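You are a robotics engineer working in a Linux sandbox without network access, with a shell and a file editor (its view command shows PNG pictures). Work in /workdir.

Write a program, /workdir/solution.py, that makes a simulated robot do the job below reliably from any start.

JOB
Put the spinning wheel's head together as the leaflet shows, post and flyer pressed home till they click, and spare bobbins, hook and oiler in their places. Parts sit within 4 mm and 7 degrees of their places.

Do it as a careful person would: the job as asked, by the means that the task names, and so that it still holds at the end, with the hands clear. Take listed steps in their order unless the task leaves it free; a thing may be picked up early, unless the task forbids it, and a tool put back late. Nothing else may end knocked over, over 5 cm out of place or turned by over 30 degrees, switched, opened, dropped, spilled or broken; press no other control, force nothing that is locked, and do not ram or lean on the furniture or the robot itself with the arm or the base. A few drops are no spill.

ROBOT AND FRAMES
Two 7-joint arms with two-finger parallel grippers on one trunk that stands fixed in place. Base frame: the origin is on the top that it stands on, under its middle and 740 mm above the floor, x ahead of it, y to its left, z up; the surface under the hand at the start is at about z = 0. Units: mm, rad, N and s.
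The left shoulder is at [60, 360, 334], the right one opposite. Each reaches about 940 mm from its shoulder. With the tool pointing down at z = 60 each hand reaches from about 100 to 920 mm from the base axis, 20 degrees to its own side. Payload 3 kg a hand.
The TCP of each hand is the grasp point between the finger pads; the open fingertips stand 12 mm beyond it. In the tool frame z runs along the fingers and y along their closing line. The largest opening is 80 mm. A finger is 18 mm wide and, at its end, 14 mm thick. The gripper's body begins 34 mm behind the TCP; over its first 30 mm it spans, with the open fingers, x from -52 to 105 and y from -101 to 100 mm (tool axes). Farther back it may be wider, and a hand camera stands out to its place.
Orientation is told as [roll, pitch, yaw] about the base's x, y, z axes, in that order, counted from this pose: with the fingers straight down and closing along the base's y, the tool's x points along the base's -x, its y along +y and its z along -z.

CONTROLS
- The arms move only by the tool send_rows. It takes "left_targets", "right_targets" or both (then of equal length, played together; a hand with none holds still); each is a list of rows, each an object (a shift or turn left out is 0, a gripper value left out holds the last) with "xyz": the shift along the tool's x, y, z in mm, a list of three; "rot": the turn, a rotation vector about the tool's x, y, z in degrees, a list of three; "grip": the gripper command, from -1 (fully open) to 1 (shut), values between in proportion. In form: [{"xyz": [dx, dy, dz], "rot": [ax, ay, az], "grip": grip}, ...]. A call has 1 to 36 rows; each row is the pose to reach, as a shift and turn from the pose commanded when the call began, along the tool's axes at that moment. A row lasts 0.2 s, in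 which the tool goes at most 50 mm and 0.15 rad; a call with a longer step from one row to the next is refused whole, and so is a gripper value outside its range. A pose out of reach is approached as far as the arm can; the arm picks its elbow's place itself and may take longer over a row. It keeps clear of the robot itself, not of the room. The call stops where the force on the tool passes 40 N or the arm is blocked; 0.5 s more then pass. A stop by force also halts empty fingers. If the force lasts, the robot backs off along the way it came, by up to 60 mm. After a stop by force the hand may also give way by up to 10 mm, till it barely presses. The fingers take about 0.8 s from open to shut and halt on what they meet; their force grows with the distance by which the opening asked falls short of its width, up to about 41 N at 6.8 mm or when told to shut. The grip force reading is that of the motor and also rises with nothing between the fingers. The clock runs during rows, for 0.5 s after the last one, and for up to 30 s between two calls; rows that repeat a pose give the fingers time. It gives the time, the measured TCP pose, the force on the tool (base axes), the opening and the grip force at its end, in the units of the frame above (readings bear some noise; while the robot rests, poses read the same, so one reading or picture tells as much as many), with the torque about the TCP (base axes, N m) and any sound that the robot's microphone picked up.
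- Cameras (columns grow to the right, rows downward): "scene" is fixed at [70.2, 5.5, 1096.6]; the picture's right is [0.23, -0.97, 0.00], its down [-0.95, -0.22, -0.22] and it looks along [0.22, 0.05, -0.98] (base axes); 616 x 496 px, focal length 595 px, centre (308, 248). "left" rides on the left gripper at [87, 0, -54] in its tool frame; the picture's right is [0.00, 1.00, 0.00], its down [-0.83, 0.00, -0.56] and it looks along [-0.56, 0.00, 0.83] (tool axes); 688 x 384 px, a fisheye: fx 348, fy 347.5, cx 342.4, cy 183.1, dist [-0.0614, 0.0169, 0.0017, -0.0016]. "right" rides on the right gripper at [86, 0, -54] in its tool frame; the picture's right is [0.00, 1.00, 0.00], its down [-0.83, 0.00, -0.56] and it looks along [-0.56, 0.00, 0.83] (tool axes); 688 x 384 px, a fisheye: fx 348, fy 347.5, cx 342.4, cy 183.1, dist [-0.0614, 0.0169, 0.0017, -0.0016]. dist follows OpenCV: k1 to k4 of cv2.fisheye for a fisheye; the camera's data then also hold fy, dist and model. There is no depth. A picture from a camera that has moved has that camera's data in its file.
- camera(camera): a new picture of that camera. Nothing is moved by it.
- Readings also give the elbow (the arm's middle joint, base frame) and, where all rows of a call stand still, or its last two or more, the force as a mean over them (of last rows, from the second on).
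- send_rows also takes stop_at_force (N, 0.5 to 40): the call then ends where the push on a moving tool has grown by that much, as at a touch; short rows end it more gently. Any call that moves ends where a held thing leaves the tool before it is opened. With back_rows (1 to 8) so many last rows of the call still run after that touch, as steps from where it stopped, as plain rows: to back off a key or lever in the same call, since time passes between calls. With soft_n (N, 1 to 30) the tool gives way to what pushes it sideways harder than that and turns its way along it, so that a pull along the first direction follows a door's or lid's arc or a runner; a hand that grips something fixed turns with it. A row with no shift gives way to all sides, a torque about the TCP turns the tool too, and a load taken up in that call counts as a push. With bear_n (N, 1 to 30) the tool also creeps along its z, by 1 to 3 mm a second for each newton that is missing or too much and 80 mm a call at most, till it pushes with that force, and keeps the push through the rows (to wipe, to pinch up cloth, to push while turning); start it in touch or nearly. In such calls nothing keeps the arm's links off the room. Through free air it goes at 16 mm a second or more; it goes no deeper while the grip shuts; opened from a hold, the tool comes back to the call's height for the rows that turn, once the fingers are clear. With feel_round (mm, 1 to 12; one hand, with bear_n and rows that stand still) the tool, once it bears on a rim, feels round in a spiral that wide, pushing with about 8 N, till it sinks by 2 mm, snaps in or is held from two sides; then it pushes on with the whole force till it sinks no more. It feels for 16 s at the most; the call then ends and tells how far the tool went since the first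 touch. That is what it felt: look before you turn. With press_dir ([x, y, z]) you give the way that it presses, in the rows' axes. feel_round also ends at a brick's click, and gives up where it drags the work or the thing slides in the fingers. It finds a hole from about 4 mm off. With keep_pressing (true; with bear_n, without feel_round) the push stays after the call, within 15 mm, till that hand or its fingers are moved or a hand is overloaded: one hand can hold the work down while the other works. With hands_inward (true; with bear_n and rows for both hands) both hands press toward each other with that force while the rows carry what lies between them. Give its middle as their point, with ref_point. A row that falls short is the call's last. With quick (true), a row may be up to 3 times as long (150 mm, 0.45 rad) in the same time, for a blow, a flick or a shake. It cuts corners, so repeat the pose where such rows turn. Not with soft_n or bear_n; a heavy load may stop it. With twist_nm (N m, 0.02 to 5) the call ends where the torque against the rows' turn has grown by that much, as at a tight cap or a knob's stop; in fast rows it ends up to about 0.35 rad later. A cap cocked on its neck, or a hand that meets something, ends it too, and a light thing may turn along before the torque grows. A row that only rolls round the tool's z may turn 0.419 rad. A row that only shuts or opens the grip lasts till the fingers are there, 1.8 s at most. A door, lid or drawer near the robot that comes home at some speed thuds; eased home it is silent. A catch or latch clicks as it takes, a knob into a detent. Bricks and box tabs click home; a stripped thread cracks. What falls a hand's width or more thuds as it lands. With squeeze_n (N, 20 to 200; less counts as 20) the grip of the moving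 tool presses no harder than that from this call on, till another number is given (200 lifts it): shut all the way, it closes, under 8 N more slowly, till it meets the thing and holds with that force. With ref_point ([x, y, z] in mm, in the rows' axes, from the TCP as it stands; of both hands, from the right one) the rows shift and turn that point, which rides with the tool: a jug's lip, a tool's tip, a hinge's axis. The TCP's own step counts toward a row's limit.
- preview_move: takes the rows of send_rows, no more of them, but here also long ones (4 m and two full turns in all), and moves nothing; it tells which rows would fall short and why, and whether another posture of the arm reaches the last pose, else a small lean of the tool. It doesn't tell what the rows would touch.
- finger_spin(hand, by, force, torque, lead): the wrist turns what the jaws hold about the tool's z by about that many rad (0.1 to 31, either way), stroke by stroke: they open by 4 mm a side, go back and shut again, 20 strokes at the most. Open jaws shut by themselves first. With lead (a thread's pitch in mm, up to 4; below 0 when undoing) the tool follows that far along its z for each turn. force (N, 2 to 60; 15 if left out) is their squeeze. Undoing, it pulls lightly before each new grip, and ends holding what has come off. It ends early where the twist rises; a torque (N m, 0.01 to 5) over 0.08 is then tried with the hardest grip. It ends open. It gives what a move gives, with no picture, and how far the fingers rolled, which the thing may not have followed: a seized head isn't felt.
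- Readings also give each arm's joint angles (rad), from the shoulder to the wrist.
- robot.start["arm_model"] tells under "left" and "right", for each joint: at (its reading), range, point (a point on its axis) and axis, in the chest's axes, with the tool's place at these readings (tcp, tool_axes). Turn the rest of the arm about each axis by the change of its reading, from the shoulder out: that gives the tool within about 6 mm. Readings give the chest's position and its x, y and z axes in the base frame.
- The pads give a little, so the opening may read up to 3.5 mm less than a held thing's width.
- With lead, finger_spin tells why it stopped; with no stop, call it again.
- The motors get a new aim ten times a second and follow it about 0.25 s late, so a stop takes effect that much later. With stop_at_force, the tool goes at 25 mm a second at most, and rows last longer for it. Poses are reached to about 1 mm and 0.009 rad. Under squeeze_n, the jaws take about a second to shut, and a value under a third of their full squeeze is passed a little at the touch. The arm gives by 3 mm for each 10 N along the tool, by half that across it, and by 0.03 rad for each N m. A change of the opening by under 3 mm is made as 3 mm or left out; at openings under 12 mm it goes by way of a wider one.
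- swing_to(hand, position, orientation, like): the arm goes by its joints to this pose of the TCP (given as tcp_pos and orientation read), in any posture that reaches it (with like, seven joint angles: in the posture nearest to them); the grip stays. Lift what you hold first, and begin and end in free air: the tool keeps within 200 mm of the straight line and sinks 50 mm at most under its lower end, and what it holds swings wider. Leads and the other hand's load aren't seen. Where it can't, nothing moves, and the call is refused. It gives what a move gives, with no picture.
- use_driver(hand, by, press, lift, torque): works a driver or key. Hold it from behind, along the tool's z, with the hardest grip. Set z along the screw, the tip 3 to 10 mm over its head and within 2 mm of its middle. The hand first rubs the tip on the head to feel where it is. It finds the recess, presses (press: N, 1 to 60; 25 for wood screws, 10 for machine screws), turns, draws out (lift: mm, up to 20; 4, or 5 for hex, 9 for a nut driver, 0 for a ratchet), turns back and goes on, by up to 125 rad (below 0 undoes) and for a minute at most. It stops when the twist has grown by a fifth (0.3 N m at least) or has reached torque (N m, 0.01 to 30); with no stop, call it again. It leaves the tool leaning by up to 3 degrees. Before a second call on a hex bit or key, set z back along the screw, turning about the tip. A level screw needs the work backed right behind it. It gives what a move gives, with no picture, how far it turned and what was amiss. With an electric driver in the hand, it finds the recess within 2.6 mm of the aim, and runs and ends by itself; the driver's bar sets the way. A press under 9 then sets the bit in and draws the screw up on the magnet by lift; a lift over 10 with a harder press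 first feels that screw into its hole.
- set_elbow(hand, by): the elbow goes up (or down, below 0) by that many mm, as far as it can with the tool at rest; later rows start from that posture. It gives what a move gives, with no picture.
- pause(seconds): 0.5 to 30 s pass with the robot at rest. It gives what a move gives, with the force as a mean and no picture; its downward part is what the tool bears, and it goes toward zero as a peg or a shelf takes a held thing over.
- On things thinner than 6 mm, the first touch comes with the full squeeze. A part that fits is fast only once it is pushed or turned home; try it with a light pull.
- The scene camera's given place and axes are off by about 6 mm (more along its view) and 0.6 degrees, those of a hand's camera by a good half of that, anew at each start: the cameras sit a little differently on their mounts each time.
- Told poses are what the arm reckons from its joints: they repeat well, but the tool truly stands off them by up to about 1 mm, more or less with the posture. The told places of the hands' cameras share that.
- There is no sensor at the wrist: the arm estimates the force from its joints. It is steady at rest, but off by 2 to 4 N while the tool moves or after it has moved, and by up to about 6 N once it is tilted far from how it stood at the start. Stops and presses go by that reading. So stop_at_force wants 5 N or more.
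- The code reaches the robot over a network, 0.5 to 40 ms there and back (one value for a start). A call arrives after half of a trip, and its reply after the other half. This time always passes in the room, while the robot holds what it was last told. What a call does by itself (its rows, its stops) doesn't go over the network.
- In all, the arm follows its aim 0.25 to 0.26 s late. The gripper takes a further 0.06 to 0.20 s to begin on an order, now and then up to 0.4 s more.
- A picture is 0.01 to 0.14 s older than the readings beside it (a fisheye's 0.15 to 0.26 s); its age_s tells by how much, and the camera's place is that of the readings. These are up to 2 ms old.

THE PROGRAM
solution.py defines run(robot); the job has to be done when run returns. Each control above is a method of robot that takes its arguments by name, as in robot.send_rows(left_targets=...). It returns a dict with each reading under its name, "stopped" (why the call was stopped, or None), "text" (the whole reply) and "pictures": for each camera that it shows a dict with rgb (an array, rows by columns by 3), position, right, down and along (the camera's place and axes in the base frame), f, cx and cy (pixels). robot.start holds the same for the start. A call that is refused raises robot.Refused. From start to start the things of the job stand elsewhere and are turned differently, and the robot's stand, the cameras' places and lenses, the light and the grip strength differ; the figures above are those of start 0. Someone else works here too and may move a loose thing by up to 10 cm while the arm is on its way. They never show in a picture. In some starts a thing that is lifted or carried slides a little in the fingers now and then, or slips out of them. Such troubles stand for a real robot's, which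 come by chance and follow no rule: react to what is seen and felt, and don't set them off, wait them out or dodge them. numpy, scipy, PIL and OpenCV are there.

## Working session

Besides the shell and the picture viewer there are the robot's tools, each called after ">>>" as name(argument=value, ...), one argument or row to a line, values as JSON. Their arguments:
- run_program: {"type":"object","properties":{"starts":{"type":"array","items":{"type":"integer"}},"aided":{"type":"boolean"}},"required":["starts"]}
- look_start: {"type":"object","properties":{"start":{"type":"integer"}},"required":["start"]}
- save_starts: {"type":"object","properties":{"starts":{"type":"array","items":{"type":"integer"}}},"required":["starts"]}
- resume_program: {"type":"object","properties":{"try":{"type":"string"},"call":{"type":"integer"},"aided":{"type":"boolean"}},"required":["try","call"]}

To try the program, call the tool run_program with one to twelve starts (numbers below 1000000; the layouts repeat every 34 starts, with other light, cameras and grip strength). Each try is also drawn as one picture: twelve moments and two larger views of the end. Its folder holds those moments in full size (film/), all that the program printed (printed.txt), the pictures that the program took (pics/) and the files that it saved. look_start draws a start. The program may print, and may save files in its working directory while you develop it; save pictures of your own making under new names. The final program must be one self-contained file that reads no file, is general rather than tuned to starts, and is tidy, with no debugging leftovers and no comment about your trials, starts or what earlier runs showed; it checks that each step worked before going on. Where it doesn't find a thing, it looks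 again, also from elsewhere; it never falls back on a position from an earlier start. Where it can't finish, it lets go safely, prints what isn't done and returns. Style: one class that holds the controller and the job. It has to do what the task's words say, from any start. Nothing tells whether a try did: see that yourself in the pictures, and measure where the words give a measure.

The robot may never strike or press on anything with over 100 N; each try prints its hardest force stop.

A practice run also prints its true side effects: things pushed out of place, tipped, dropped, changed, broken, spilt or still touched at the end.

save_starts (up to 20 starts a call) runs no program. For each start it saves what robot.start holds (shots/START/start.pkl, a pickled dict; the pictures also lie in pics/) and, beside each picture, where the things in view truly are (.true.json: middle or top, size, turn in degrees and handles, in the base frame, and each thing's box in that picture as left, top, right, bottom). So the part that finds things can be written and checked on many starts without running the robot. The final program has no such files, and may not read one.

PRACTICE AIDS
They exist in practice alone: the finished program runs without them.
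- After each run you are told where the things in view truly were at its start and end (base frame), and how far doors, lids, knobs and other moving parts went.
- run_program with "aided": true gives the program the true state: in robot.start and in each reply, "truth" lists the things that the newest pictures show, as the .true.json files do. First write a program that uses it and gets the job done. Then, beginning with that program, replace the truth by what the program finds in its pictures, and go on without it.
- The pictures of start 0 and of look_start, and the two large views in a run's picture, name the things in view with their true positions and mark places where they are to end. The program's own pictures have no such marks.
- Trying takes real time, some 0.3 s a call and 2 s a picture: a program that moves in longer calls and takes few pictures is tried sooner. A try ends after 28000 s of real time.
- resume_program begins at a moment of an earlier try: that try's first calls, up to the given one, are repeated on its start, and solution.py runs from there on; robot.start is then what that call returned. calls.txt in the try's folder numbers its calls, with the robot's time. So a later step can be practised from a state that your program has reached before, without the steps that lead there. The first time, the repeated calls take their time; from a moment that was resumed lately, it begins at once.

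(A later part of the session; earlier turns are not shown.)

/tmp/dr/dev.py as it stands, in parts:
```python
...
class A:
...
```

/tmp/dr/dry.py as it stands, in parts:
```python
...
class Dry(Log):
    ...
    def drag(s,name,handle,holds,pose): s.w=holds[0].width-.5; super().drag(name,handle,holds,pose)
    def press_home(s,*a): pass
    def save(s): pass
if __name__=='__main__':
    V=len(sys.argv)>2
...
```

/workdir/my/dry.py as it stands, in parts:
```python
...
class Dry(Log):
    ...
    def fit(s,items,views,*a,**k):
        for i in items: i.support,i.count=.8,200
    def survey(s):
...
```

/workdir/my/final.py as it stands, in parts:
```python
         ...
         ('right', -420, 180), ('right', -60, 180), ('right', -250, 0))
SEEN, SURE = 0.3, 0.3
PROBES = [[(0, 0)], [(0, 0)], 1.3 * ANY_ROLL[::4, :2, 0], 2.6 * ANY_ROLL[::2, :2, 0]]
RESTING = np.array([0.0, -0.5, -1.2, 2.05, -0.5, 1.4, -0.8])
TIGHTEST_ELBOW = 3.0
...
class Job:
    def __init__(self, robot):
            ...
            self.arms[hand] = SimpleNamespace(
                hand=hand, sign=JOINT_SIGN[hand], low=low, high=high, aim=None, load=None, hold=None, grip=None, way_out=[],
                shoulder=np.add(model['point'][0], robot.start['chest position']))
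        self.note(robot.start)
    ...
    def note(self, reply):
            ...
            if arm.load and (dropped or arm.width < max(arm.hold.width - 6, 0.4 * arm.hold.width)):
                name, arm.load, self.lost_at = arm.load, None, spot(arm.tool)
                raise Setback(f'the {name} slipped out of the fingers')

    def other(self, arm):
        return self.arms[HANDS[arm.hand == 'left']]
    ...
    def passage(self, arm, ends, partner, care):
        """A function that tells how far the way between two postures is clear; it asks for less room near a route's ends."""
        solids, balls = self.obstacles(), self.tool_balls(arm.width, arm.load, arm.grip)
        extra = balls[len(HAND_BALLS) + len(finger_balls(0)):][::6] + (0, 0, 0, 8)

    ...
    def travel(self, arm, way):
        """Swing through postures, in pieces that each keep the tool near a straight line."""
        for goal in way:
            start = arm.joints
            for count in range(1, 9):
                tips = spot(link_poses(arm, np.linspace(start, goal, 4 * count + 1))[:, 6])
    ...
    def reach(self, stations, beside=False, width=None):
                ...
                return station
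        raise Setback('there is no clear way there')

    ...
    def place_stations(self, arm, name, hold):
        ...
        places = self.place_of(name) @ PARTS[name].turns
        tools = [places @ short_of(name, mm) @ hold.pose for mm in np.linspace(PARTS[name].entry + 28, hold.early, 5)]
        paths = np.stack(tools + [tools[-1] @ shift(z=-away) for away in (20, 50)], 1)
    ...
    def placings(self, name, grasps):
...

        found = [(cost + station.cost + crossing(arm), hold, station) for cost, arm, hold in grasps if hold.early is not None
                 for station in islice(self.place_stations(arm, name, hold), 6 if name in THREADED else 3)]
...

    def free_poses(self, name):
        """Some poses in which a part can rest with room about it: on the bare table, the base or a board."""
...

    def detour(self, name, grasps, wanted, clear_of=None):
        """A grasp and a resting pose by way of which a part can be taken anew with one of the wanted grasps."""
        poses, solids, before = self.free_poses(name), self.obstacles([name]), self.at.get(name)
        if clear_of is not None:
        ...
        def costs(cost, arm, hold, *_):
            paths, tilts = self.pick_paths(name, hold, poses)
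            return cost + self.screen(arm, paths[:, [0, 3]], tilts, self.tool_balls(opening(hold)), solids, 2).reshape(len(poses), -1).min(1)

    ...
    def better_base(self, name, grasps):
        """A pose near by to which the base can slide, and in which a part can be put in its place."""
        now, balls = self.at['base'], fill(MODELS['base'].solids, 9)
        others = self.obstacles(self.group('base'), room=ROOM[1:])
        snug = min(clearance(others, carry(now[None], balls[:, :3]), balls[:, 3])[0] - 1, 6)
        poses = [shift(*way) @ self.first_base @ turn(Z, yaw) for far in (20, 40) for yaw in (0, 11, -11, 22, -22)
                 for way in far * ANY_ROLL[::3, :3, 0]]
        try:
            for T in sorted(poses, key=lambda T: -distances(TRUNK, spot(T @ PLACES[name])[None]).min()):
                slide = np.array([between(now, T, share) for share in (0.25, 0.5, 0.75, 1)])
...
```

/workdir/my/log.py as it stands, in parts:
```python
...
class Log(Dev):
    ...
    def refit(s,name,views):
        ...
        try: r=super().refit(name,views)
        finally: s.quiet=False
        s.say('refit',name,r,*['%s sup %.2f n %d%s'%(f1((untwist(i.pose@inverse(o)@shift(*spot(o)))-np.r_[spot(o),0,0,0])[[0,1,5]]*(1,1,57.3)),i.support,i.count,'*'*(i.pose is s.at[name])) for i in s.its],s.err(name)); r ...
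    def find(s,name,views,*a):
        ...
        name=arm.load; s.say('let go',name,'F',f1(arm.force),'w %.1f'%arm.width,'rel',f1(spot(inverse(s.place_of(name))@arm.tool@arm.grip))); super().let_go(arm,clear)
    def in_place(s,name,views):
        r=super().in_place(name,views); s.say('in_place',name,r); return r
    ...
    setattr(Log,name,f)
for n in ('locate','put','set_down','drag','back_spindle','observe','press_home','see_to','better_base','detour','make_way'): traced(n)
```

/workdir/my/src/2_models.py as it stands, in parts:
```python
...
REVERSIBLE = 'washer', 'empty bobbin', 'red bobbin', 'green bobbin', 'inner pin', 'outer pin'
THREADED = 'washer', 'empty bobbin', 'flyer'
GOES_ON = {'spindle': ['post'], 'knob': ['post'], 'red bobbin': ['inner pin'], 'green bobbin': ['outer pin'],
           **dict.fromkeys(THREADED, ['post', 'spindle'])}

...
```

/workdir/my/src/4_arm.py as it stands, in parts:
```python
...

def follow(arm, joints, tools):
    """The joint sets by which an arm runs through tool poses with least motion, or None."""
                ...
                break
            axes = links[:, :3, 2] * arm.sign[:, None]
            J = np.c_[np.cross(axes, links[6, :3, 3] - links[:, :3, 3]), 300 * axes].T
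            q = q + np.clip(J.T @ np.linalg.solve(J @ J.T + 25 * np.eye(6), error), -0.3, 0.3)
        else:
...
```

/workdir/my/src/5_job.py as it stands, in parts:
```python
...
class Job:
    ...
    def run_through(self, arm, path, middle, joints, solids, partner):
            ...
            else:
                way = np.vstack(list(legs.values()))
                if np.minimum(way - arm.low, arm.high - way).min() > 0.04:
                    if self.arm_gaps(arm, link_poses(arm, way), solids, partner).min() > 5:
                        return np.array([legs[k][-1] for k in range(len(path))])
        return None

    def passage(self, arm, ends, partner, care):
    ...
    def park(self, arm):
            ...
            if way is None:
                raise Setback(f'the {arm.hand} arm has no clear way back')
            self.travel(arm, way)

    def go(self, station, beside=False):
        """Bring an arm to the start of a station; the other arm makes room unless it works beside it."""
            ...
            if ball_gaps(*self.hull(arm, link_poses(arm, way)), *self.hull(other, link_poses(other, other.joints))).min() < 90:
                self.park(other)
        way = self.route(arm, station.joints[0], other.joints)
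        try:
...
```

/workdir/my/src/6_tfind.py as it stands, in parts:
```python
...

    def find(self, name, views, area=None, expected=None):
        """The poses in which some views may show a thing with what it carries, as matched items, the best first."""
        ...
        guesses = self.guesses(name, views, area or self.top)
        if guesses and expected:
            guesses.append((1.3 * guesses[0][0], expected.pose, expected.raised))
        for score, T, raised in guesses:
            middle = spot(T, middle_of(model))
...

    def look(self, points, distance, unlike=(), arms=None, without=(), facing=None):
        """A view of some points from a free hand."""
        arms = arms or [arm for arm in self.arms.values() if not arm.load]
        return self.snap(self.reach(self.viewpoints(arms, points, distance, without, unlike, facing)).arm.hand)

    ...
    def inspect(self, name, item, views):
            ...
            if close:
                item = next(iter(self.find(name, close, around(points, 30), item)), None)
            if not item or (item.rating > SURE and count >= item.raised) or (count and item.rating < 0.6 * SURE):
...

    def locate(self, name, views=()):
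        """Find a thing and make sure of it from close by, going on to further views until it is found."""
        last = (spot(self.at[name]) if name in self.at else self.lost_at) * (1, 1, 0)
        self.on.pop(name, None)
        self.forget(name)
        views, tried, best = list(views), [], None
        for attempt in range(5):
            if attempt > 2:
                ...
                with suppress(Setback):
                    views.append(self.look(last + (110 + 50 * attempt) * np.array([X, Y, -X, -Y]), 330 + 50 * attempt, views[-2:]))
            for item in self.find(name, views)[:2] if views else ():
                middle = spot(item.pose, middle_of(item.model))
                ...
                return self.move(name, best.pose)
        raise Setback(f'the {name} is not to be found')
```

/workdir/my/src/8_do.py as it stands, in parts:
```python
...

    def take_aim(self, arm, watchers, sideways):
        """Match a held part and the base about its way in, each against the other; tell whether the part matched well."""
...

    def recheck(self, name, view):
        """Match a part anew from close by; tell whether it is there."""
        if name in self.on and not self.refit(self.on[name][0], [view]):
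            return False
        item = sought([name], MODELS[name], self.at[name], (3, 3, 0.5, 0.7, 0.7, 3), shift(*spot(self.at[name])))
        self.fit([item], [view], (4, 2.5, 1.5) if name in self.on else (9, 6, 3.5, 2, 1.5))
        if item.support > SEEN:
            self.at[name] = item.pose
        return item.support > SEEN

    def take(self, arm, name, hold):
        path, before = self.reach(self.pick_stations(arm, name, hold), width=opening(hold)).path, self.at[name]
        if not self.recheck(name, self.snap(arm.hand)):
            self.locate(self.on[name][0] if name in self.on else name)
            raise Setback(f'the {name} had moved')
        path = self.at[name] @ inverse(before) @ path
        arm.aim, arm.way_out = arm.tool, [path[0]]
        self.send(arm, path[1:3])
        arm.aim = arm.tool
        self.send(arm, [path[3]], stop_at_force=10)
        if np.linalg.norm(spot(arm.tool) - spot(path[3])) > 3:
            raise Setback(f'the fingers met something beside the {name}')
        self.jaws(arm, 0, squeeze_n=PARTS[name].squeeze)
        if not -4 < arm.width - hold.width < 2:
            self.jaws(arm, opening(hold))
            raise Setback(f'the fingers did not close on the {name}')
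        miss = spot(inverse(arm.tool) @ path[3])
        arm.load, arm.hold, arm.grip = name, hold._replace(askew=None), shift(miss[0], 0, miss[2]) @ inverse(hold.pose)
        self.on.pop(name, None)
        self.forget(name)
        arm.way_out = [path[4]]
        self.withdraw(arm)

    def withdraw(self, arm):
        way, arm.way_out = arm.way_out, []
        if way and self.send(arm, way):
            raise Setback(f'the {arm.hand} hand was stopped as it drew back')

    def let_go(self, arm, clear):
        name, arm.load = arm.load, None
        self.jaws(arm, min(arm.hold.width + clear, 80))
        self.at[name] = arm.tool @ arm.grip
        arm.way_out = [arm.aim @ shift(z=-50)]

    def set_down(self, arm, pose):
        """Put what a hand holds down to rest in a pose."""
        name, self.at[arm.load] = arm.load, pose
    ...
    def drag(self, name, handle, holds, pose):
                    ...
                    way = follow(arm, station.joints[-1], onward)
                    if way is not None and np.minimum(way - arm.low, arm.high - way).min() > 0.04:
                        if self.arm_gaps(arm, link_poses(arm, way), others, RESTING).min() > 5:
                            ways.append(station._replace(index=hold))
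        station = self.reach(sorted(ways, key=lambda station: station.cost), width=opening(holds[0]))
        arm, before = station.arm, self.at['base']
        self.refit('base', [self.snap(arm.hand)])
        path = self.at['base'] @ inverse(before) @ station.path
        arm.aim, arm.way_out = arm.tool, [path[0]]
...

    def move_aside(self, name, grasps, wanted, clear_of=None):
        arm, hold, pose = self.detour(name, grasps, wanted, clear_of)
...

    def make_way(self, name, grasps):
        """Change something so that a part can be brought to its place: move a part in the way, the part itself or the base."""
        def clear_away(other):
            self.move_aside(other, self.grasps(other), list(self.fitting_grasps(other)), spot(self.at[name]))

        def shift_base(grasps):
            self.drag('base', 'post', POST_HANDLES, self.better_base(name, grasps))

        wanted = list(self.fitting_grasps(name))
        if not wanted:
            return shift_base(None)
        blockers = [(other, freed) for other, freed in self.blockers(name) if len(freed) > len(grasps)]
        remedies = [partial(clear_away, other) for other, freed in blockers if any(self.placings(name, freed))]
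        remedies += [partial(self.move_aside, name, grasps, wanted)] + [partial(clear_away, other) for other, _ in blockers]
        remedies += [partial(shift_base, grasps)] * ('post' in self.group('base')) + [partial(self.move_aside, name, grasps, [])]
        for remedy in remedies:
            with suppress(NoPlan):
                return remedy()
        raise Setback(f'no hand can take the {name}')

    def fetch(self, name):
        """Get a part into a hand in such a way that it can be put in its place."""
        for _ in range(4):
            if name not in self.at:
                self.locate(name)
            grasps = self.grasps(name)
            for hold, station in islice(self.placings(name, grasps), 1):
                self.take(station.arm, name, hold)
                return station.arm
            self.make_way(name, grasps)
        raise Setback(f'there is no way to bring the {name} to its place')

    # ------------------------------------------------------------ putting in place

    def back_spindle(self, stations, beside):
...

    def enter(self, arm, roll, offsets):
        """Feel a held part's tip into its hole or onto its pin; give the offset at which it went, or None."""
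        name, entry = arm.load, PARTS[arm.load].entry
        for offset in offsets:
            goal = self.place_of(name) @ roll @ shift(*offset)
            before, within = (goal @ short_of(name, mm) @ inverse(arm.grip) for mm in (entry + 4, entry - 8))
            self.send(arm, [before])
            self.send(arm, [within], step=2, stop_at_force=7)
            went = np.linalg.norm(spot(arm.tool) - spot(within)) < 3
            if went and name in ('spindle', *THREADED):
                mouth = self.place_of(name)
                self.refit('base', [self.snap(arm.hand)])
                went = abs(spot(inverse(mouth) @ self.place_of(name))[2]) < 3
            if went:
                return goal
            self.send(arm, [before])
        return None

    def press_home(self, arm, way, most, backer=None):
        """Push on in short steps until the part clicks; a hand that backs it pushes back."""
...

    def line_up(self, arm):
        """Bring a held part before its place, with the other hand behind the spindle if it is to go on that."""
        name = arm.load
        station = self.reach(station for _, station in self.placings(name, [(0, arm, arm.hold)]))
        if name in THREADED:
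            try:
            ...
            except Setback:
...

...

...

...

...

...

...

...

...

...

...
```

```bash
cd /workdir/my; export OMP_NUM_THREADS=1 OPENBLAS_NUM_THREADS=1; python3 - <<'Q'
from ed import *
# state
sub('5_job.py',"""                hand=hand, sign=JOINT_SIGN[hand], low=low, high=high, aim=None, load=None, hold=None, grip=None, way_out=[],
                shoulder=np.add(model['point'][0], robot.start['chest position']))""","""                hand=hand, sign=JOINT_SIGN[hand], low=low, high=high, shoulder=np.add(model['point'][0], robot.start['chest position']),
                aim=None, load=None, hold=None, grip=None, way_out=[], watching=False)""")
sub('5_job.py',"""                name, arm.load, self.lost_at = arm.load, None, spot(arm.tool)
""","""                name, arm.load, self.lost_at = arm.load, None, spot(arm.tool)
                for each in self.arms.values():
                    each.aim = each.tool
""")
sub('5_job.py',"""        solids, balls = self.obstacles(), self.tool_balls(arm.width, arm.load, arm.grip)
""","""        other, balls = self.other(arm), self.tool_balls(arm.width, arm.load, arm.grip)
        solids = self.obstacles(more=[(other.tool @ other.grip, MODELS[other.load].solids)] if other.load else [])
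""")
sub('5_job.py',"""        for goal in way:
            start = arm.joints
""","""        for goal in way:
            start, arm.watching = arm.joints, False
""")
sub('2_models.py',"THREADED = 'washer', 'empty bobbin', 'flyer'\n","THREADED = 'washer', 'empty bobbin', 'flyer'\nON_AXLE = 'spindle', *THREADED\n")
# finding
sub('6_tfind.py',"def find(self, name, views, area=None, expected=None):","def find(self, name, views, area=None, expected=()):")
sub('6_tfind.py',"""        if guesses and expected:
            guesses.append((1.3 * guesses[0][0], expected.pose, expected.raised))
""","""        guesses += [(1.3 * guesses[0][0] if guesses else 0.4, pose, raised) for pose, raised in expected]
""")
sub('6_tfind.py',"around(points, 30), item)), None)","around(points, 30), [(item.pose, item.raised)])), None)")
sub('6_tfind.py','''    def locate(self, name, views=()):
        """Find a thing and make sure of it from close by, going on to further views until it is found."""
        last = (spot(self.at[name]) if name in self.at else self.lost_at) * (1, 1, 0)
''','''    def locate(self, name, views=()):
        """Find a thing and make sure of it from close by, going on to further views until it is found."""
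        expected = [(self.at[name], name in PARTS)] if name in self.at and not views else []
        last = spot(self.at[name]) if name in self.at else self.lost_at
        if name in PARTS and not views and np.linalg.norm(last - spot(self.at['base'], mouth(name))) < 170:
            expected += [(self.place_of(name) @ short_of(name, mm), True) for mm in range(0, PARTS[name].entry if name in ON_AXLE else 1, 10)]
''')
sub('6_tfind.py',"views.append(self.look(last + (110","views.append(self.look(last * (1, 1, 0) + (110")
sub('6_tfind.py',"for item in self.find(name, views)[:2] if views else ():","for item in self.find(name, views, None, expected)[:2] if views else ():")
sub('6_tfind.py',"arms=None, without=(), facing=None):","arms=None, without=()):")
sub('6_tfind.py',"without, unlike, facing)).arm.hand)","without, unlike)).arm.hand)")
# planning
sub('7_handle.py',"""        found = [(cost + station.cost + crossing(arm)""","""        way_in = np.array([self.place_of(name) @ short_of(name, mm) for mm in np.linspace(0, PARTS[name].entry + LEAD_IN, 8)])
        balls = fill(MODELS[name].solids, 9)
        if clearance(self.obstacles([name, *self.group('base')]), carry(way_in, balls[:, :3]), balls[:, 3]).min() < 1:
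            return
        found = [(cost + station.cost + crossing(arm)""")
sub('7_handle.py',"np.linspace(PARTS[name].entry + 28, hold.early, 5)","np.linspace(PARTS[name].entry + LEAD_IN, hold.early, 5)")
sub('5_job.py',"SEEN, SURE = 0.3, 0.3\n","SEEN, SURE = 0.3, 0.3\nLEAD_IN = 28.0\n")
method('7_handle.py','free_poses','''
    def free_poses(self, name, fall):
        """Some poses with room about them in which to let a part go, on the bare table, the base or a board; without a fall, steady ones."""
        others = self.obstacles([name], room=ROOM[1:])
        grid = chart(((120, 640), (max(self.top[1][0] + 100, -600), min(self.top[1][1] - 100, 650))), 20).reshape(-1, 2)
        grid = np.c_[grid, np.zeros(len(grid))]
        grid = grid[distances(others, grid + 15 * Z).min(1) > 45]
        spots = list(grid[self.random.permutation(len(grid))[:60]])
        spots += [spot(self.at[carrier], point) for carrier, points in CLEARINGS.items() if carrier in self.at for point in 3 * points]
        poses, balls = [], fill(MODELS[name].solids)
        for tilt, roll in sorted({*RESTS[name], (0, 0)}) if fall == FALLS[-1] else RESTS[name]:
            if fall or tilt in STEADY.get(name, (tilt,)):
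                rest = resting(MODELS[name], tilt, roll)
                poses += [shift(*point) @ turn(Z, self.random.uniform(0, 360)) @ rest for point in spots]
        poses = np.array(poses)
        return shift(z=fall) @ poses[clearance(others, carry(shift(z=14) @ poses, balls[:, :3]), balls[:, 3]) > 12]
''')
sub('5_job.py',"LEAD_IN = 28.0\n","LEAD_IN = 28.0\nFALLS = 0, 7, 14\n")
sub('7_handle.py',"def detour(self, name, grasps, wanted, clear_of=None):","def detour(self, name, grasps, wanted, fall, clear_of=None):")
sub('7_handle.py',"self.free_poses(name), self","self.free_poses(name, fall), self")
sub('7_handle.py',"solids, 2).reshape(len(poses), -1).min(1)","solids, 0.3).reshape(len(poses), -1).min(1)")
sub('7_handle.py',"for far in (20, 40) for yaw","for far in (20, 40, 65, 90) for yaw")
sub('7_handle.py',"key=lambda T: -distances(TRUNK, spot(T @ PLACES[name])[None]).min()):","key=awkward):")
sub('7_handle.py','''        now, balls = self.at['base'], fill(MODELS['base'].solids, 9)
''','''        def awkward(T):
            return max(np.linalg.norm(spot(T) - spot(self.first_base)).round(), 40), -distances(TRUNK, spot(T @ PLACES[name])[None]).min()

        now, balls = self.at['base'], fill(MODELS['base'].solids, 9)
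''')

# doing
method('8_do.py','take_aim','''
    def watch(self, arm):
        """Views from a hand, and from the other one if it stands by."""
        other = self.other(arm)
        return [self.snap(each.hand) for each in ((arm, other) if other.watching or other.way_out else (arm,))]

    def take_aim(self, arm):
        """Match a held part and the base about its way in, each against the other; tell whether the part matched well."""
        name, views = arm.load, self.watch(arm)
        self.track_base(views)
        match, parts, pairs = self.match_held(arm, views, self.other(arm).watching), GOES_ON.get(name, []), []
        for offset in [(0, 0), *2.2 * ANY_ROLL[::4, :2, 0]]:
            pose = levelled(self.at['base']) @ shift(*offset)
            base = sought(['base', *parts], self.model_of('base', parts), pose, (2, 2, 0.6, 0.1, 0.1, 0.3), pose @ shift(*mouth(name)))
            base.focus = mouth(name)
            pairs.append((copy(match), base))
            self.fit(pairs[-1], views, (6, 4, 3, 2, 1.5))
        held, base = max(pairs, key=lambda pair: (pair[0].evidence + pair[1].evidence) * (1.05 if pair is pairs[0] else 1))
        if base.support > SEEN:
            self.move('base', base.pose)
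        if held.support > SEEN:
            arm.grip = held.pose
        slip = untwist(arm.grip @ arm.hold.pose)
        if np.linalg.norm(slip[:3]) > 7 or np.degrees(np.linalg.norm(slip[3:])) > 8:
            arm.hold = arm.hold._replace(pose=inverse(arm.grip))
            raise Setback(f'the {name} has shifted in the fingers')
        return held.support > 1.3 * SEEN
''')
method('8_do.py','recheck','''
    def recheck(self, name, view):
        """Match a part anew from close by; if it is not there, look for its board or for itself."""
        board, before = self.on.get(name, (None,))[0], self.at[name]
        if not board or self.refit(board, [view]):
            item = sought([name], MODELS[name], self.at[name], (3, 3, 0.5, 0.7, 0.7, 3), shift(*spot(self.at[name])))
            self.fit([item], [view], (4, 2.5, 1.5) if board else (9, 6, 3.5, 2, 1.5))
            if item.support > SEEN:
                self.at[name] = item.pose
            if item.evidence > SEEN:
                return
        if board:
            self.locate(board)
        if not board or np.linalg.norm(spot(self.at[name]) - spot(before)) < 4:
            self.locate(name)
        raise Setback(f'the {name} had moved')
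''')
method('8_do.py','take','''
    def take(self, arm, name, hold):
        path, before = self.reach(self.pick_stations(arm, name, hold), width=opening(hold)).path, self.at[name]
        self.recheck(name, self.snap(arm.hand))
        path = self.at[name] @ inverse(before) @ path
        arm.aim, arm.way_out = arm.tool, [path[0]]
        self.send(arm, path[1:3])
        arm.aim = arm.tool
        self.send(arm, [path[3]], stop_at_force=10)
        miss = spot(inverse(arm.tool) @ path[3])
        if np.linalg.norm(miss) > 3:
            self.give_up_grip(arm, name, f'the fingers met something beside the {name}')
        self.jaws(arm, 0, squeeze_n=PARTS[name].squeeze)
        if not -4 < arm.width - hold.width < (2 if hold.askew is None else 14):
            self.jaws(arm, opening(hold))
            self.give_up_grip(arm, name, f'the fingers did not close on the {name}')
        miss = spot(inverse(arm.tool) @ path[3])
        arm.load, arm.hold, arm.grip = name, hold._replace(askew=None), shift(miss[0], 0, miss[2]) @ inverse(hold.pose)
        self.on.pop(name, None)
        self.forget(name)
        arm.way_out = [path[4]]
        self.withdraw(arm)
        if arm.width > hold.width + 2:
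            self.jaws(arm, 0, squeeze_n=PARTS[name].squeeze)
        if arm.width > hold.width + 2:
            self.send(arm, [path[3]], stop_at_force=8)
            self.let_go(arm, 25)
            self.give_up_grip(arm, name, f'the {name} sat askew in the fingers')

    def give_up_grip(self, arm, name, reason):
        """Draw back from a part that the fingers missed, and see how it lies now."""
        self.withdraw(arm)
        if name not in self.on:
            self.locate(name)
        raise Setback(reason)
''')
method('8_do.py','set_down','''
    def set_down(self, arm, pose, fall):
        """Put what a hand holds down in a pose, from which it may fall a little."""
        name, self.at[arm.load] = arm.load, pose
        stations = list(islice(self.pick_stations(arm, name, arm.hold), 4))
        self.forget(name)
        path = self.reach(station._replace(path=station.path[[4, 3]], joints=station.joints[[4, 3]]) for station in stations).path
        arm.way_out = [path[0]]
        self.send(arm, [shift(z=14) @ path[1]])
        self.send(arm, [shift(z=-1.5) @ path[1]], step=2, stop_at_force=6)
        self.let_go(arm, 14)
        self.at[name] = shift(z=-fall) @ path[1] @ inverse(arm.hold.pose)
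        self.withdraw(arm)
        self.recheck(name, self.snap(arm.hand))
''')
sub('8_do.py',"""        self.refit('base', [self.snap(arm.hand)])
        path = self.at['base']""","""        self.track_base([self.snap(arm.hand)])
        path = self.at['base']""")
method('8_do.py','move_aside','''
    def move_aside(self, name, grasps, wanted, fall=0, clear_of=None):
        """Set a part down elsewhere, taking it first unless it is in a hand."""
        arm, hold, pose = self.detour(name, grasps, wanted, fall, clear_of)
        if not arm.load:
            self.take(arm, name, hold)
        self.set_down(arm, pose, fall)
''')
method('8_do.py','make_way','''
    def make_way(self, name, grasps):
        """Change something so that a part can be brought to its place: move a part in the way, the part itself or the base."""
        def clear_away(other, fall=0):
            self.move_aside(other, self.grasps(other), list(self.fitting_grasps(other)), fall, spot(self.at[name]))

        def shift_base(grasps):
            if 'post' not in self.group('base'):
                raise NoPlan(f'no hand can bring the {name} to its place')
            self.drag('base', 'post', POST_HANDLES, self.better_base(name, grasps))

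        wanted = list(self.fitting_grasps(name))
        if not wanted:
            return shift_base(None)
        blockers = [(other, freed) for other, freed in self.blockers(name) if len(freed) > len(grasps)]
        remedies = [partial(clear_away, other) for other, freed in blockers if any(self.placings(name, freed))]
        remedies += [partial(self.move_aside, name, grasps, wanted)] + [partial(clear_away, other) for other, _ in blockers]
        remedies += [partial(self.move_aside, name, grasps, wanted, FALLS[1])] + [partial(shift_base, grasps)] * bool(grasps)
        remedies += [partial(self.move_aside, name, grasps, [], fall) for fall in FALLS]
        self.first_that_works(remedies, f'no hand can take the {name}')

    def first_that_works(self, steps, complaint):
        for step in steps:
            with suppress(NoPlan):
                return step()
        raise NoPlan(complaint)

    def lay_aside(self, arm):
        """Set down what a hand holds, if possible so that it can be taken anew for its place."""
        if arm.load:
            steps = [partial(self.move_aside, arm.load, [(0, arm, arm.hold)], wanted, fall)
                     for fall in FALLS for wanted in (list(self.fitting_grasps(arm.load)), [])]
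            self.first_that_works(steps, f'there is nowhere to set the {arm.load} down')
''')
sub('8_do.py',"""            if name not in self.at:
                self.locate(name)
            grasps""","""            grasps""")
method('8_do.py','observe','''
    def observe(self, station):
        """Bring the other hand to where it sees a held part and its way in from the side, if it can get there."""
        arm, other = station.arm, self.other(station.arm)
        part, goal, heights = arm.tool @ arm.grip, spot(self.at['base'], mouth(arm.load)), fill(MODELS[arm.load].solids)[:, 2]
        points = np.vstack([carry(part, np.linspace(heights.min() * Z, heights.max() * Z, 6)),
                            np.linspace(spot(part, PARTS[arm.load].tip * Z), goal, 5)[:-1]])
        side = arm.tool[:3, 1] * np.sign(arm.tool[:3, 1] @ (other.shoulder - goal)) + 0.6 * Z
        for distance in (210, 350):
            with suppress(Setback):
                self.reach(self.viewpoints([other], points, distance, facing=side, partner=station.joints[[0, 4, 6]], beside=arm), True)
                other.watching = True
                return

    def sight(self, station, wary):
        """Take aim; when wary, or when the part does not look as it should, with the other hand watching."""
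        arm, other = station.arm, self.other(station.arm)
        if wary or not self.take_aim(arm):
            if not other.watching and not other.way_out:
                self.observe(station)
            self.take_aim(arm)
''')
method('8_do.py','enter','''
    def enter(self, arm, roll, offsets):
        """Feel a held part's tip into its hole or onto its pin; give the pose in which it will be home, or None."""
        name, entry = arm.load, PARTS[arm.load].entry
        for offset in offsets:
            goal = self.place_of(name) @ roll @ shift(*offset)
            before, within = (goal @ short_of(name, mm) @ inverse(arm.grip) for mm in (entry + 4, entry - 8))
            if not self.send(arm, [before], stop_at_force=12):
                self.send(arm, [within], step=2, stop_at_force=7)
            went = np.linalg.norm(spot(arm.tool) - spot(within)) < 3
            if went and name in ON_AXLE:
                place = self.place_of(name)
                self.track_base(self.watch(arm))
                went = abs(spot(inverse(place) @ self.place_of(name))[2]) < 3
            if went:
                return goal
            self.send(arm, [before])
        return None
''')
method('8_do.py','line_up','''
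    def line_up(self, arm):
        """Bring a held part before its place and aim it, with the other hand behind the spindle if it is to go on that."""
        name, self.other(arm).watching = arm.load, False
        station = self.reach(station for _, station in self.placings(name, [(0, arm, arm.hold)]))
        if name not in THREADED or self.setbacks:
            self.sight(station, self.setbacks or name in ('post', 'spindle'))
        if name in THREADED:
            try:
                self.back_spindle(self.backings(station), True)
            except NoPlan:
                if name == 'flyer':
                    self.park(arm)
                    self.back_spindle(self.backings(station), True)
                    self.reach([station], beside=True)
            self.take_aim(arm)
        return station
''')
method('8_do.py','find_way_in','''
    def find_way_in(self, arm, station):
        """Go by sight, then by feel, until the tip of a held part is in; give the pose in which the part will be home."""
        name = arm.load
        for attempt, offsets in enumerate(PROBES):
            if attempt:
                self.sight(station, True)
            if name in ON_AXLE and not self.other(arm).way_out:
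                offsets = self.random.permutation(offsets)[:1]
            arm.aim, arm.way_out = arm.tool, [station.path[0]]
            goal = self.enter(arm, PARTS[name].turns[station.index], offsets)
            if goal is not None:
                return goal
        raise Setback(f'the {name} did not find its way in')
''')
sub('5_job.py',"raise Setback('there is no clear way there')","raise NoPlan('there is no clear way there')")
sub('8_do.py',"name in ('spindle', *THREADED)\n","name in ON_AXLE\n")
method('8_do.py','in_place','''
    def in_place(self, name, view):
        """Whether a view shows a part in its place."""
        if not self.refit('base', [view]):
            return False
        item = sought([name], MODELS[name], self.at[name], (0.5, 0.5, 3, 1, 1, 0.1), self.at[name])
        self.fit([item], [view], (5, 3, 2, 1.5))
        return item.support > SEEN and abs(spot(inverse(self.at[name]) @ item.pose)[2]) < 4
''')
method('8_do.py','confirm','''
    def confirm(self, name, arm):
        """Make sure that a part is where it was put, looking again from elsewhere if need be."""
        views = [self.snap(arm.hand)]
        for _ in range(2):
            if self.in_place(name, views[-1]):
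                return
            with suppress(Setback):
                views.append(self.look(self.points_of(name), 200, views, without=[name]))
        if not self.in_place(name, views[-1]):
            self.locate('base')
            self.locate(name)
            if not self.has_arrived(name):
                raise Setback(f'the {name} did not stay in its place')

    def has_arrived(self, name):
        """Whether a part that was looked for is in its place, or so far along the axle that it can be pushed home."""
        off = inverse(self.place_of(name)) @ self.at[name]
        short = short_of(name, 1)[2, 3] * off[2, 3]
        allowed = PARTS[name].entry - 12 if name in ON_AXLE else 4
        if np.hypot(*off[:2, 3]) < 4 and angle(off[:3, 2], Z) < 7 and -4 < short < allowed:
            if self.clicked or name not in ('post', 'flyer'):
                self.on[name] = 'base', PLACES[name] @ short_of(name, max(short, 0) * (name in ON_AXLE))
        return name in self.group('base')
''')
method('8_do.py','assemble','''
    def assemble(self, name):
        """Put a part in its place, going on from whatever a setback has left."""
        for arm in self.arms.values():
            if arm.load and (arm.load != name or not any(self.placings(name, [(0, arm, arm.hold)]))):
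                self.lay_aside(arm)
            elif self.setbacks % 3 == 2:
                with suppress(NoPlan):
                    self.lay_aside(arm)
        holders = {arm.load: arm for arm in self.arms.values()}
        for thing in (*TOPS, *PARTS):
            if thing not in self.at and thing not in holders:
                self.locate(thing)
        if name in holders or not self.has_arrived(name):
            arm = holders.get(name) or self.fetch(name)
            self.put(arm)
            self.confirm(name, arm)
''')
s=open('src/8_do.py').read()
i=s.index("    def lay_aside(self):"); k=s.index("    def see_to"); open('src/8_do.py','w').write(s[:i]+s[k:])
method('8_do.py','see_to','''
    def see_to(self, name):
        """Put one part in its place; after a setback try again."""
        for self.setbacks in range(9):
            try:
                if name not in self.group('base'):
                    self.assemble(name)
                if 'spindle' in self.group('base'):
                    self.seat_spindle()
                return
            except (Setback, self.robot.Refused) as trouble:
                print(f'Setback with the {name}: {trouble}.')
                self.draw_back()
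        raise Setback(f'the {name} could not be put in its place')
''')
sub('8_do.py',"""        for step in [self.draw_back, self.lay_aside] + [partial(self.park, arm) for arm in self.arms.values()]:
            with suppress(Setback, self.robot.Refused):
                step()""","""        for step, arm in product((self.withdraw, self.lay_aside, self.park), self.arms.values()):
            with suppress(Setback, self.robot.Refused):
                step(arm)""")
sub('../log.py',"""    def in_place(s,name,views):""","""    def take_aim(s,arm):
        g=arm.grip; b=s.at['base']; name=arm.load; s.quiet=True; s.its=[]; r=None; s.aiming=True
        try: r=super().take_aim(arm); return r
        finally:
            s.quiet=s.aiming=False; I=s.its[-14:]
            if len(I)==14 and arm.load:
                k=max(range(7),key=lambda k:(I[2*k].evidence+I[2*k+1].evidence)*(1 if k else 1.05))
                s.say('aim',name,r,'W'*s.other(arm).watching,'grip',d6(arm.grip@inverse(g)),'sup %.2f n %d'%(I[2*k].support,I[2*k].count),'base',k,f1(spot(s.at['base'],mouth(name))-spot(b,mouth(name))),'sup %.2f n %d'%(I[2*k+1].support,I[2*k+1].count),s.err(name,arm.tool@arm.grip),s.err('base'))
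    aiming=False
    def in_place(s,name,views):""")
sub('../log.py',"        finally: s.quiet=False\n        s.say('refit'","        finally: s.quiet=s.aiming\n        if s.aiming and r and s.at[name] is s.its[0].pose: return r\n        s.say('refit'")
sub('../log.py',"'detour','make_way'","'detour','make_way','lay_aside'")
sub('../dry.py',"for i in items: i.support,i.count=.8,200","for i in items: i.support,i.count,i.evidence=.8,200,.8")
Q
./build.sh; python3 -m pyflakes final.py 2>&1 | head; timeout 500 python3 dry.py 5 v | cut -c1-150 | head -40
```

```text
python3.13: No module named pyflakes
== 5
   1 0 SEE_TO post
   6 0 TAKE post left hold 17 False (5.2 0.0 65.0) (-0.9 0.0 -0.5) 40 0.0
   6 8 took w 39.5 (-0.2 0.0 -0.0 0.0 0.0 0.0)
   6 8 PUT left
   6 10 OBSERVE
Traceback (most recent call last):
  File "/workdir/my/log.py", line 73, in work
    try: super().work()
         ~~~~~~~~~~~~^^
  File "/workdir/my/sol.py", line 2099, in work
    self.see_to(name)
    ~~~~~~~~~~~^^^^^^
  File "/workdir/my/log.py", line 79, in f
    try: return getattr(super(Log,s),name)(*a,**k)
                ~~~~~~~~~~~~~~~~~~~~~~~~~~^^^^^^^^
  File "/workdir/my/sol.py", line 2085, in see_to
    self.assemble(name)
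    ~~~~~~~~~~~~~^^^^^^
  File "/workdir/my/sol.py", line 2059, in assemble
    self.put(arm)
    ~~~~~~~~^^^^^
  File "/workdir/my/log.py", line 79, in f
    try: return getattr(super(Log,s),name)(*a,**k)
                ~~~~~~~~~~~~~~~~~~~~~~~~~~^^^^^^^^
  File "/workdir/my/sol.py", line 1989, in put
    station = self.line_up(arm)
  File "/workdir/my/sol.py", line 1960, in line_up
    self.sight(station, self.setbacks or name in ('post', 'spindle'))
    ~~~~~~~~~~^^^^^^^^^^^^^^^^^^^^^^^^^^^^^^^^^^^^^^^^^^^^^^^^^^^^^^^
  File "/workdir/my/sol.py", line 1919, in sight
    self.take_aim(arm)
    ~~~~~~~~~~~~~^^^^^
  File "/workdir/my/log.py", line 63, in take_aim
    try: r=super().take_aim(arm); return r
           ~~~~~~~~~~~~~~~~^^^^^
  File "/workdir/my/sol.py", line 1711, in take_aim
    self.track_base(views)
    ~~~~~~~~~~~~~~~^^^^^^^
  File "/workdir/my/sol.py", line 1686, in track_base
```

```bash
cd /workdir/my; export OMP_NUM_THREADS=1 OPENBLAS_NUM_THREADS=1; python3 - <<'Q'
from ed import *
sub('../dry.py',"    def press_home(s,*a): pass\n","    def press_home(s,*a): pass\n    def take_aim(s,arm): s.watch(arm); s.say('aim',s.other(arm).watching); return True\n")
sub('6_tfind.py',"""        raise Setback(f'the {name} is not to be found')""","""        if name in TOPS:
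            self.move(name, expected[0][0])
        raise Setback(f'the {name} is not to be found')""")
sub('8_do.py',"""        for thing in (*TOPS, *PARTS):
            if thing not in self.at and thing not in holders:
                self.locate(thing)""","""        for part in PARTS:
            if part not in self.at and part not in holders:
                self.locate(part)""")
Q
./build.sh; (timeout 550 python3 dry.py 0,1,2,3,4,5 > o1.txt 2>&1 &  timeout 550 python3 dry.py 6,7,8,10,11,12 > o2.txt 2>&1; wait); cat o1.txt o2.txt | cut -c1-200
```

```text
== 0
    0 {'snap': 49, 'rows': 131, 'swing': 98} cpu 47
== 1
    1 {'snap': 50, 'rows': 141, 'swing': 121} cpu 51
== 2
    2 {'snap': 49, 'rows': 143, 'swing': 102} cpu 72
== 3
    3 {'snap': 49, 'rows': 133, 'swing': 98} cpu 50
== 4
    4 {'snap': 47, 'rows': 131, 'swing': 74} cpu 32
== 5
    5 {'snap': 50, 'rows': 139, 'swing': 124} cpu 60
== 6
Traceback (most recent call last):
  File "/workdir/my/log.py", line 73, in work
    try: super().work()
         ~~~~~~~~~~~~^^
  File "/workdir/my/sol.py", line 2101, in work
    self.see_to(name)
    ~~~~~~~~~~~^^^^^^
  File "/workdir/my/log.py", line 79, in f
    try: return getattr(super(Log,s),name)(*a,**k)
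                ~~~~~~~~~~~~~~~~~~~~~~~~~~^^^^^^^^
  File "/workdir/my/sol.py", line 2087, in see_to
    self.assemble(name)
    ~~~~~~~~~~~~~^^^^^^
  File "/workdir/my/sol.py", line 2061, in assemble
    self.put(arm)
    ~~~~~~~~^^^^^
  File "/workdir/my/log.py", line 79, in f
    try: return getattr(super(Log,s),name)(*a,**k)
                ~~~~~~~~~~~~~~~~~~~~~~~~~~^^^^^^^^
  File "/workdir/my/sol.py", line 2008, in put
    self.withdraw(arm)
    ~~~~~~~~~~~~~^^^^^
  File "/workdir/my/sol.py", line 1785, in withdraw
    if way and self.send(arm, way):
               ~~~~~~~~~^^^^^^^^^^
  File "/workdir/my/sol.py", line 928, in send
    self.note(self.robot.send_rows(**{arm.hand + '_targets': rows}, **options))
              ~~~~~~~~~~~~~~~~~~~~^^^^^^^^^^^^^^^^^^^^^^^^^^^^^^^^^^^^^^^^^^^^
  File "/workdir/my/devjob.py", line 35, in f
    r=getattr(s.r,n)(**k)
  File "/workdir/my/fake.py", line 20, in send_rows
    s.put(hand,way[-1])
               ~~~^^^^
TypeError: 'NoneType' object is not subscriptable
    6 {'snap': 27, 'swing': 69, 'rows': 63} cpu 22
== 7
    7 {'snap': 6, 'swing': 31, 'rows': 19} cpu 69
== 8
    8 {'snap': 49, 'swing': 103, 'rows': 132} cpu 37
== 10
    10 {'snap': 4, 'swing': 16, 'rows': 11} cpu 59
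== 11
    11 {'snap': 50, 'swing': 121, 'rows': 139} cpu 54
== 12
    12 {'snap': 47, 'swing': 93, 'rows': 131} cpu 35
```

```bash
cd /workdir/my; export OMP_NUM_THREADS=1 OPENBLAS_NUM_THREADS=1; (timeout 550 python3 dry.py 7,6 v > o1.txt 2>&1 &  timeout 550 python3 dry.py 10 v > o2.txt 2>&1; wait); grep -v "^ *File\|^    [a-z~r]" o1.txt | cut -c1-130 | grep -v "fit\|took\|in_place\|enter\|aim\|let go" | head -70; grep -v "fit\|took\|in_place\|enter\|aim\|let go" o2.txt | cut -c1-130 | head -20
```

```text
== 7
   1 0 SEE_TO post
   2 0 MAKE_WAY post
  13 0 DETOUR spindle (362.0 419.0 18.0)
  21 0 TAKE spindle right hold 5 False (0.0 0.0 45.0) (0.9 0.0 -0.5) 8 64
  21 12 SET_DOWN right (420.0 -60.0 24.0)
  24 21 TAKE post left hold 15 False (0.0 0.0 85.0) (-1.0 0.0 -0.0) 40 0.0
  24 30 PUT left
  25 39 OBSERVE
  26 49 SEE_TO spindle
  27 49 TAKE spindle right hold 16 False (0.0 0.0 75.0) (-1.0 0.0 -0.0) 8 94
  33 49 >>> Setback with the spindle: the left arm has no clear way back.
  34 49 TAKE spindle right hold 16 False (0.0 0.0 75.0) (-1.0 0.0 -0.0) 8 94
  39 49 >>> Setback with the spindle: the left arm has no clear way back.
  39 49 LAY_ASIDE left
  39 49 LAY_ASIDE right
  40 49 TAKE spindle right hold 16 False (0.0 0.0 75.0) (-1.0 0.0 -0.0) 8 94
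  45 49 >>> Setback with the spindle: the left arm has no clear way back.
  47 49 TAKE spindle right hold 16 False (0.0 0.0 75.0) (-1.0 0.0 -0.0) 8 94
  52 49 >>> Setback with the spindle: the left arm has no clear way back.
  53 49 TAKE spindle right hold 15 False (0.0 0.0 75.0) (1.0 0.0 -0.3) 8 94
  57 49 >>> Setback with the spindle: the left arm has no clear way back.
  57 49 LAY_ASIDE left
  57 49 LAY_ASIDE right
  59 49 TAKE spindle right hold 16 False (0.0 0.0 75.0) (-1.0 0.0 -0.0) 8 94
  63 49 >>> Setback with the spindle: the left arm has no clear way back.
  65 49 TAKE spindle right hold 16 False (0.0 0.0 75.0) (-1.0 0.0 -0.0) 8 94
  70 49 >>> Setback with the spindle: the left arm has no clear way back.
  72 49 TAKE spindle right hold 16 False (0.0 0.0 75.0) (-1.0 0.0 -0.0) 8 94
  76 49 >>> Setback with the spindle: the left arm has no clear way back.
  76 49 LAY_ASIDE left
  76 49 LAY_ASIDE right
  77 49 TAKE spindle right hold 16 False (0.0 0.0 75.0) (-1.0 0.0 -0.0) 8 94
  81 49 >>> Setback with the spindle: the left arm has no clear way back.
  81 49 >>> Stopped: the spindle could not be put in its place.
  81 49 LAY_ASIDE left
  81 49 LAY_ASIDE right
  85 56 >>> Not done: spindle, washer, empty bobbin, flyer, knob, inner pin, outer pin, red bobbin, green bobbin, oiler, hook.
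    7 {'rows': 19, 'swing': 31, 'snap': 6} cpu 85
== 6
  85 0 SEE_TO post
  87 0 TAKE post left hold 10 False (0.0 0.0 110.0) (1.0 0.0 -0.3) 40 0.0
  87 7 PUT left
  87 13 OBSERVE
  88 24 SEE_TO spindle
  90 24 TAKE spindle left hold 10 False (0.0 0.0 45.0) (-1.0 0.0 0.3) 8 64
  90 37 PUT left
  90 40 OBSERVE
  92 53 BACK_SPINDLE
  92 62 SEE_TO washer
  93 62 TAKE washer left hold 3 False (-9.7 0.0 6.6) (1.0 0.0 -0.3) 28 5
  93 72 PUT left
  94 76 BACK_SPINDLE
  96 94 SEE_TO empty bobbin
 100 94 TAKE empty bobbin left hold 0 False (0.0 0.0 0.0) (-1.0 0.0 -0.0) 20.6 0.0
 100 107 PUT left
 101 112 BACK_SPINDLE
 101 128 SEE_TO flyer
 102 128 TAKE flyer left hold 2 False (2.9 -0.8 31.5) (-1.0 0.3 -0.0) 16 0.0
 103 138 PUT left
 104 142 BACK_SPINDLE
Traceback (most recent call last):
TypeError: 'NoneType' object is not subscriptable
    6 {'rows': 63, 'swing': 69, 'snap': 27} cpu 19
== 10
   1 0 SEE_TO post
   4 0 TAKE post right hold 17 False (5.2 0.0 65.0) (-0.9 0.0 -0.5) 40 0.0
   4 9 PUT right
   5 13 OBSERVE
   9 26 SEE_TO spindle
  11 26 TAKE spindle right hold 8 False (0.0 0.0 45.0) (-1.0 0.0 -0.0) 8 64
  15 27 >>> Setback with the spindle: the left arm has no clear way back.
  18 27 TAKE spindle right hold 8 False (0.0 0.0 45.0) (-1.0 0.0 -0.0) 8 64
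  22 27 >>> Setback with the spindle: the left arm has no clear way back.
  22 27 LAY_ASIDE left
  22 27 LAY_ASIDE right
  25 27 TAKE spindle right hold 17 False (0.0 0.0 75.0) (1.0 0.0 0.0) 8 94
  29 27 >>> Setback with the spindle: the left arm has no clear way back.
  31 27 TAKE spindle right hold 18 False (0.0 0.0 75.0) (-1.0 0.0 0.3) 8 94
  34 27 >>> Setback with the spindle: the left arm has no clear way back.
  37 27 TAKE spindle right hold 18 False (0.0 0.0 75.0) (-1.0 0.0 0.3) 8 94
  41 27 >>> Setback with the spindle: the left arm has no clear way back.
  41 27 LAY_ASIDE left
  41 27 LAY_ASIDE right
```

```bash
cd /workdir/my; export OMP_NUM_THREADS=1 OPENBLAS_NUM_THREADS=1; cat > g8.py <<'Q'
import dry; from dry import *
dry.V=False
class D(Dry):
    def park(s,arm):
        try: super().park(arm)
        except Setback:
            o=s.other(arm); print(arm.hand,arm.joints,spot(arm.tool),arm.tool[:3,2],'other',o.joints,spot(o.tool))
            L=link_poses(arm,arm.joints); print('gaps',s.arm_gaps(arm,L,s.obstacles()),s.arm_gaps(arm,L,s.obstacles(),o.joints),'rest',s.arm_gaps(arm,link_poses(arm,RESTING),s.obstacles(),o.joints))
            print('route if other parked',s.route(arm,RESTING,RESTING) is not None,'other can park',s.route(o,RESTING,arm.joints) is not None); sys.exit()
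    def withdraw(s,arm):
        try: super().withdraw(arm)
        except TypeError: print(arm.hand,arm.joints,spot(arm.tool),arm.tool[:3,2]); sys.exit()
D(int(sys.argv[1])).work()
Q
python3 g8.py 7 & python3 g8.py 10; wait; python3 g8.py 6
```

```text
left [ 0.85 -0.09  0.65  2.33 -0.28  1.54  0.1 ] [144.47  10.52 264.52] [ 0.27  0.61 -0.74] other [ 0.6   1.24  1.06  1.34 -0.67  2.15  0.46] [213.36 124.42 118.06]
gaps [16.65] [14.79] rest [19.98]
route if other parked True other can park True
left [ 1.1   0.94  0.36  1.64 -0.76  2.21 -0.17] [254.23 -28.32 113.  ] [0.36 0.93 0.  ] other [0.51 0.43 0.34 1.71 0.28 1.71 0.91] [357.11  63.9  260.23]
gaps [14.8] [14.8] rest [40.]
route if other parked True other can park True
left [ 0.54  0.07 -1.43  2.7  -2.35 -0.29  0.28] [319.41 538.43 128.77] [ 0.24  0.08 -0.97]
```

```bash
cd /workdir/my; export OMP_NUM_THREADS=1 OPENBLAS_NUM_THREADS=1; python3 - <<'Q'
from ed import *
sub('4_arm.py','''def follow(arm, joints, tools):''','''def jacobian(arm, links):
    """How the tool moves with each joint; a turn counts as the way of a point 300 mm out."""
    axes = links[..., :3, 2] * arm.sign[:, None]
    return np.swapaxes(np.concatenate([np.cross(axes, links[..., 6:, :3, 3] - links[..., :3, 3]), 300 * axes], -1), -1, -2)


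def follow(arm, joints, tools):''')
sub('4_arm.py','''            axes = links[:, :3, 2] * arm.sign[:, None]
            J = np.c_[np.cross(axes, links[6, :3, 3] - links[:, :3, 3]), 300 * axes].T
''','''            J = jacobian(arm, links)
''')
sub('5_job.py',"""                self.park(other)
        way""","""                self.make_room(other)
        way""")
sub('5_job.py','''    def go(self, station''','''    def make_room(self, arm):
        """Park an arm, after the other one if that bars its way."""
        try:
            self.park(arm)
        except NoPlan:
            self.park(self.other(arm))
            self.park(arm)

    def go(self, station''')
sub('5_job.py',"raise Setback(f'the {arm.hand} arm has no clear way back')","raise NoPlan(f'the {arm.hand} arm has no clear way back')")
sub('8_do.py',"(self.withdraw, self.lay_aside, self.park)","(self.withdraw, self.lay_aside, self.make_room)")
Q
./build.sh; cat > g9.py <<'Q'
import dry; from dry import *
dry.V=False; S=[]
class D(Dry):
    def go(s,st,beside=False):
        S.append(np.linalg.svd(jacobian(st.arm,link_poses(st.arm,st.joints)),compute_uv=False)[:,-1].min()); return super().go(st,beside)
for n in sys.argv[1].split(','):
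    D(int(n)).work(); print(n,np.sort(S).round()[:12],np.median(S)); S.clear()
Q
(python3 g9.py 7,6,1 2>&1 | tail -5) & python3 g9.py 10,0,2 2>&1 | tail -5; wait
```

```text
    s.put(hand,way[-1])
               ~~~^^^^
TypeError: 'NoneType' object is not subscriptable
6 [ 17.  59.  73.  94.  98.  99. 101. 105. 113. 120. 129. 133.] 109.1017110978868
1 [ 24.  35.  45.  52.  64.  70.  75.  89.  89.  92. 103. 110.] 121.40908253531715
10 [ 18.  32.  51.  84.  84.  86.  97.  99. 101. 103. 118. 119.] 126.1229020527048
0 [ 72.  77.  85.  86. 106. 108. 110. 110. 114. 115. 116. 116.] 125.25837163257447
2 [ 60.  63.  67.  73.  83.  88.  94.  97.  99. 110. 113. 121.] 127.56962242918085
```

```bash
cd /workdir/my; export OMP_NUM_THREADS=1 OPENBLAS_NUM_THREADS=1; python3 - <<'Q'
from ed import *
sub('5_job.py',"""                way = np.vstack(list(legs.values()))
                if np.minimum(way - arm.low, arm.high - way).min() > 0.04:
                    if self.arm_gaps(arm, link_poses(arm, way), solids, partner).min() > 5:
                        return np.array([legs[k][-1] for k in range(len(path))])
        return None
""","""                if self.at_ease(arm, np.vstack(list(legs.values())), solids, partner):
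                    return np.array([legs[k][-1] for k in range(len(path))])
        return None

    def at_ease(self, arm, way, solids, partner):
        \"\"\"Whether postures keep off the joints' limits, off those in which the arm locks, and off the things.\"\"\"
        links = link_poses(arm, way)
        return (np.minimum(way - arm.low, arm.high - way).min() > 0.04 and np.linalg.svd(jacobian(arm, links))[1].min() > 30
                and self.arm_gaps(arm, links, solids, partner).min() > 5)
""")
sub('8_do.py',"""                    if way is not None and np.minimum(way - arm.low, arm.high - way).min() > 0.04:
                        if self.arm_gaps(arm, link_poses(arm, way), others, RESTING).min() > 5:
                            ways.append(station._replace(index=hold))""","""                    if way is not None and self.at_ease(arm, way, others, RESTING):
                        ways.append(station._replace(index=hold))""")
Q
./build.sh; (python3 dry.py 6,7,9,10,13,14,15,16,17,18,19,20,21 > o1.txt 2>&1 &  python3 dry.py 22,23,24,25,26,27,28,29,30,31,32,33 > o2.txt 2>&1; wait); cat o1.txt o2.txt | cut -c1-200
```

```text
Still running in the background as job /tmp/bash_jobs.1000/2ff81e9b0396 (pid 7591).
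```

```bash
cd /workdir/runs/022_start94; ls; ls pics | tail -3; ls film | head -30; tail -5 printed.txt | cut -c1-400; head -5 calls.txt | cut -c1-200
```

```text
calls.txt
film
film.png
pics
printed.txt
solution.py
views.pkl
571_left.png
577_left.json
577_left.png
00_0s.png
01_28s.png
02_74s.png
03_124s.png
04_165s.png
05_225s.png
06_278s.png
07_349s.png
08_437s.png
09_599s.png
10_741s.png
11_913s.png
  906 #531 v79   refit base True (0.1 0.4 -0.0) sup 0.64 n 3084* (0.1 0.4 -0.0) sup 0.65 n 3084 err(-0.6 0.3 -0.4) tilt 0 dyaw -0.1
  906 #531 v79   fit hook (-0.1 -0.1 0.4 -0.1 0.1 -0.0) sup 0.89 n 247 err(-0.1 -0.4 -1.0) tilt 0
  906 #531 v79   in_place hook True
The head is put together.
real 1784 cpu 193 {'swing_to': (188, 519), 'camera': (80, 140), 'send_rows': (266, 591)}
1 3.5 s swing_to
2 3.5 s camera
3 9.9 s swing_to
4 9.9 s camera
5 14.8 s swing_to
```

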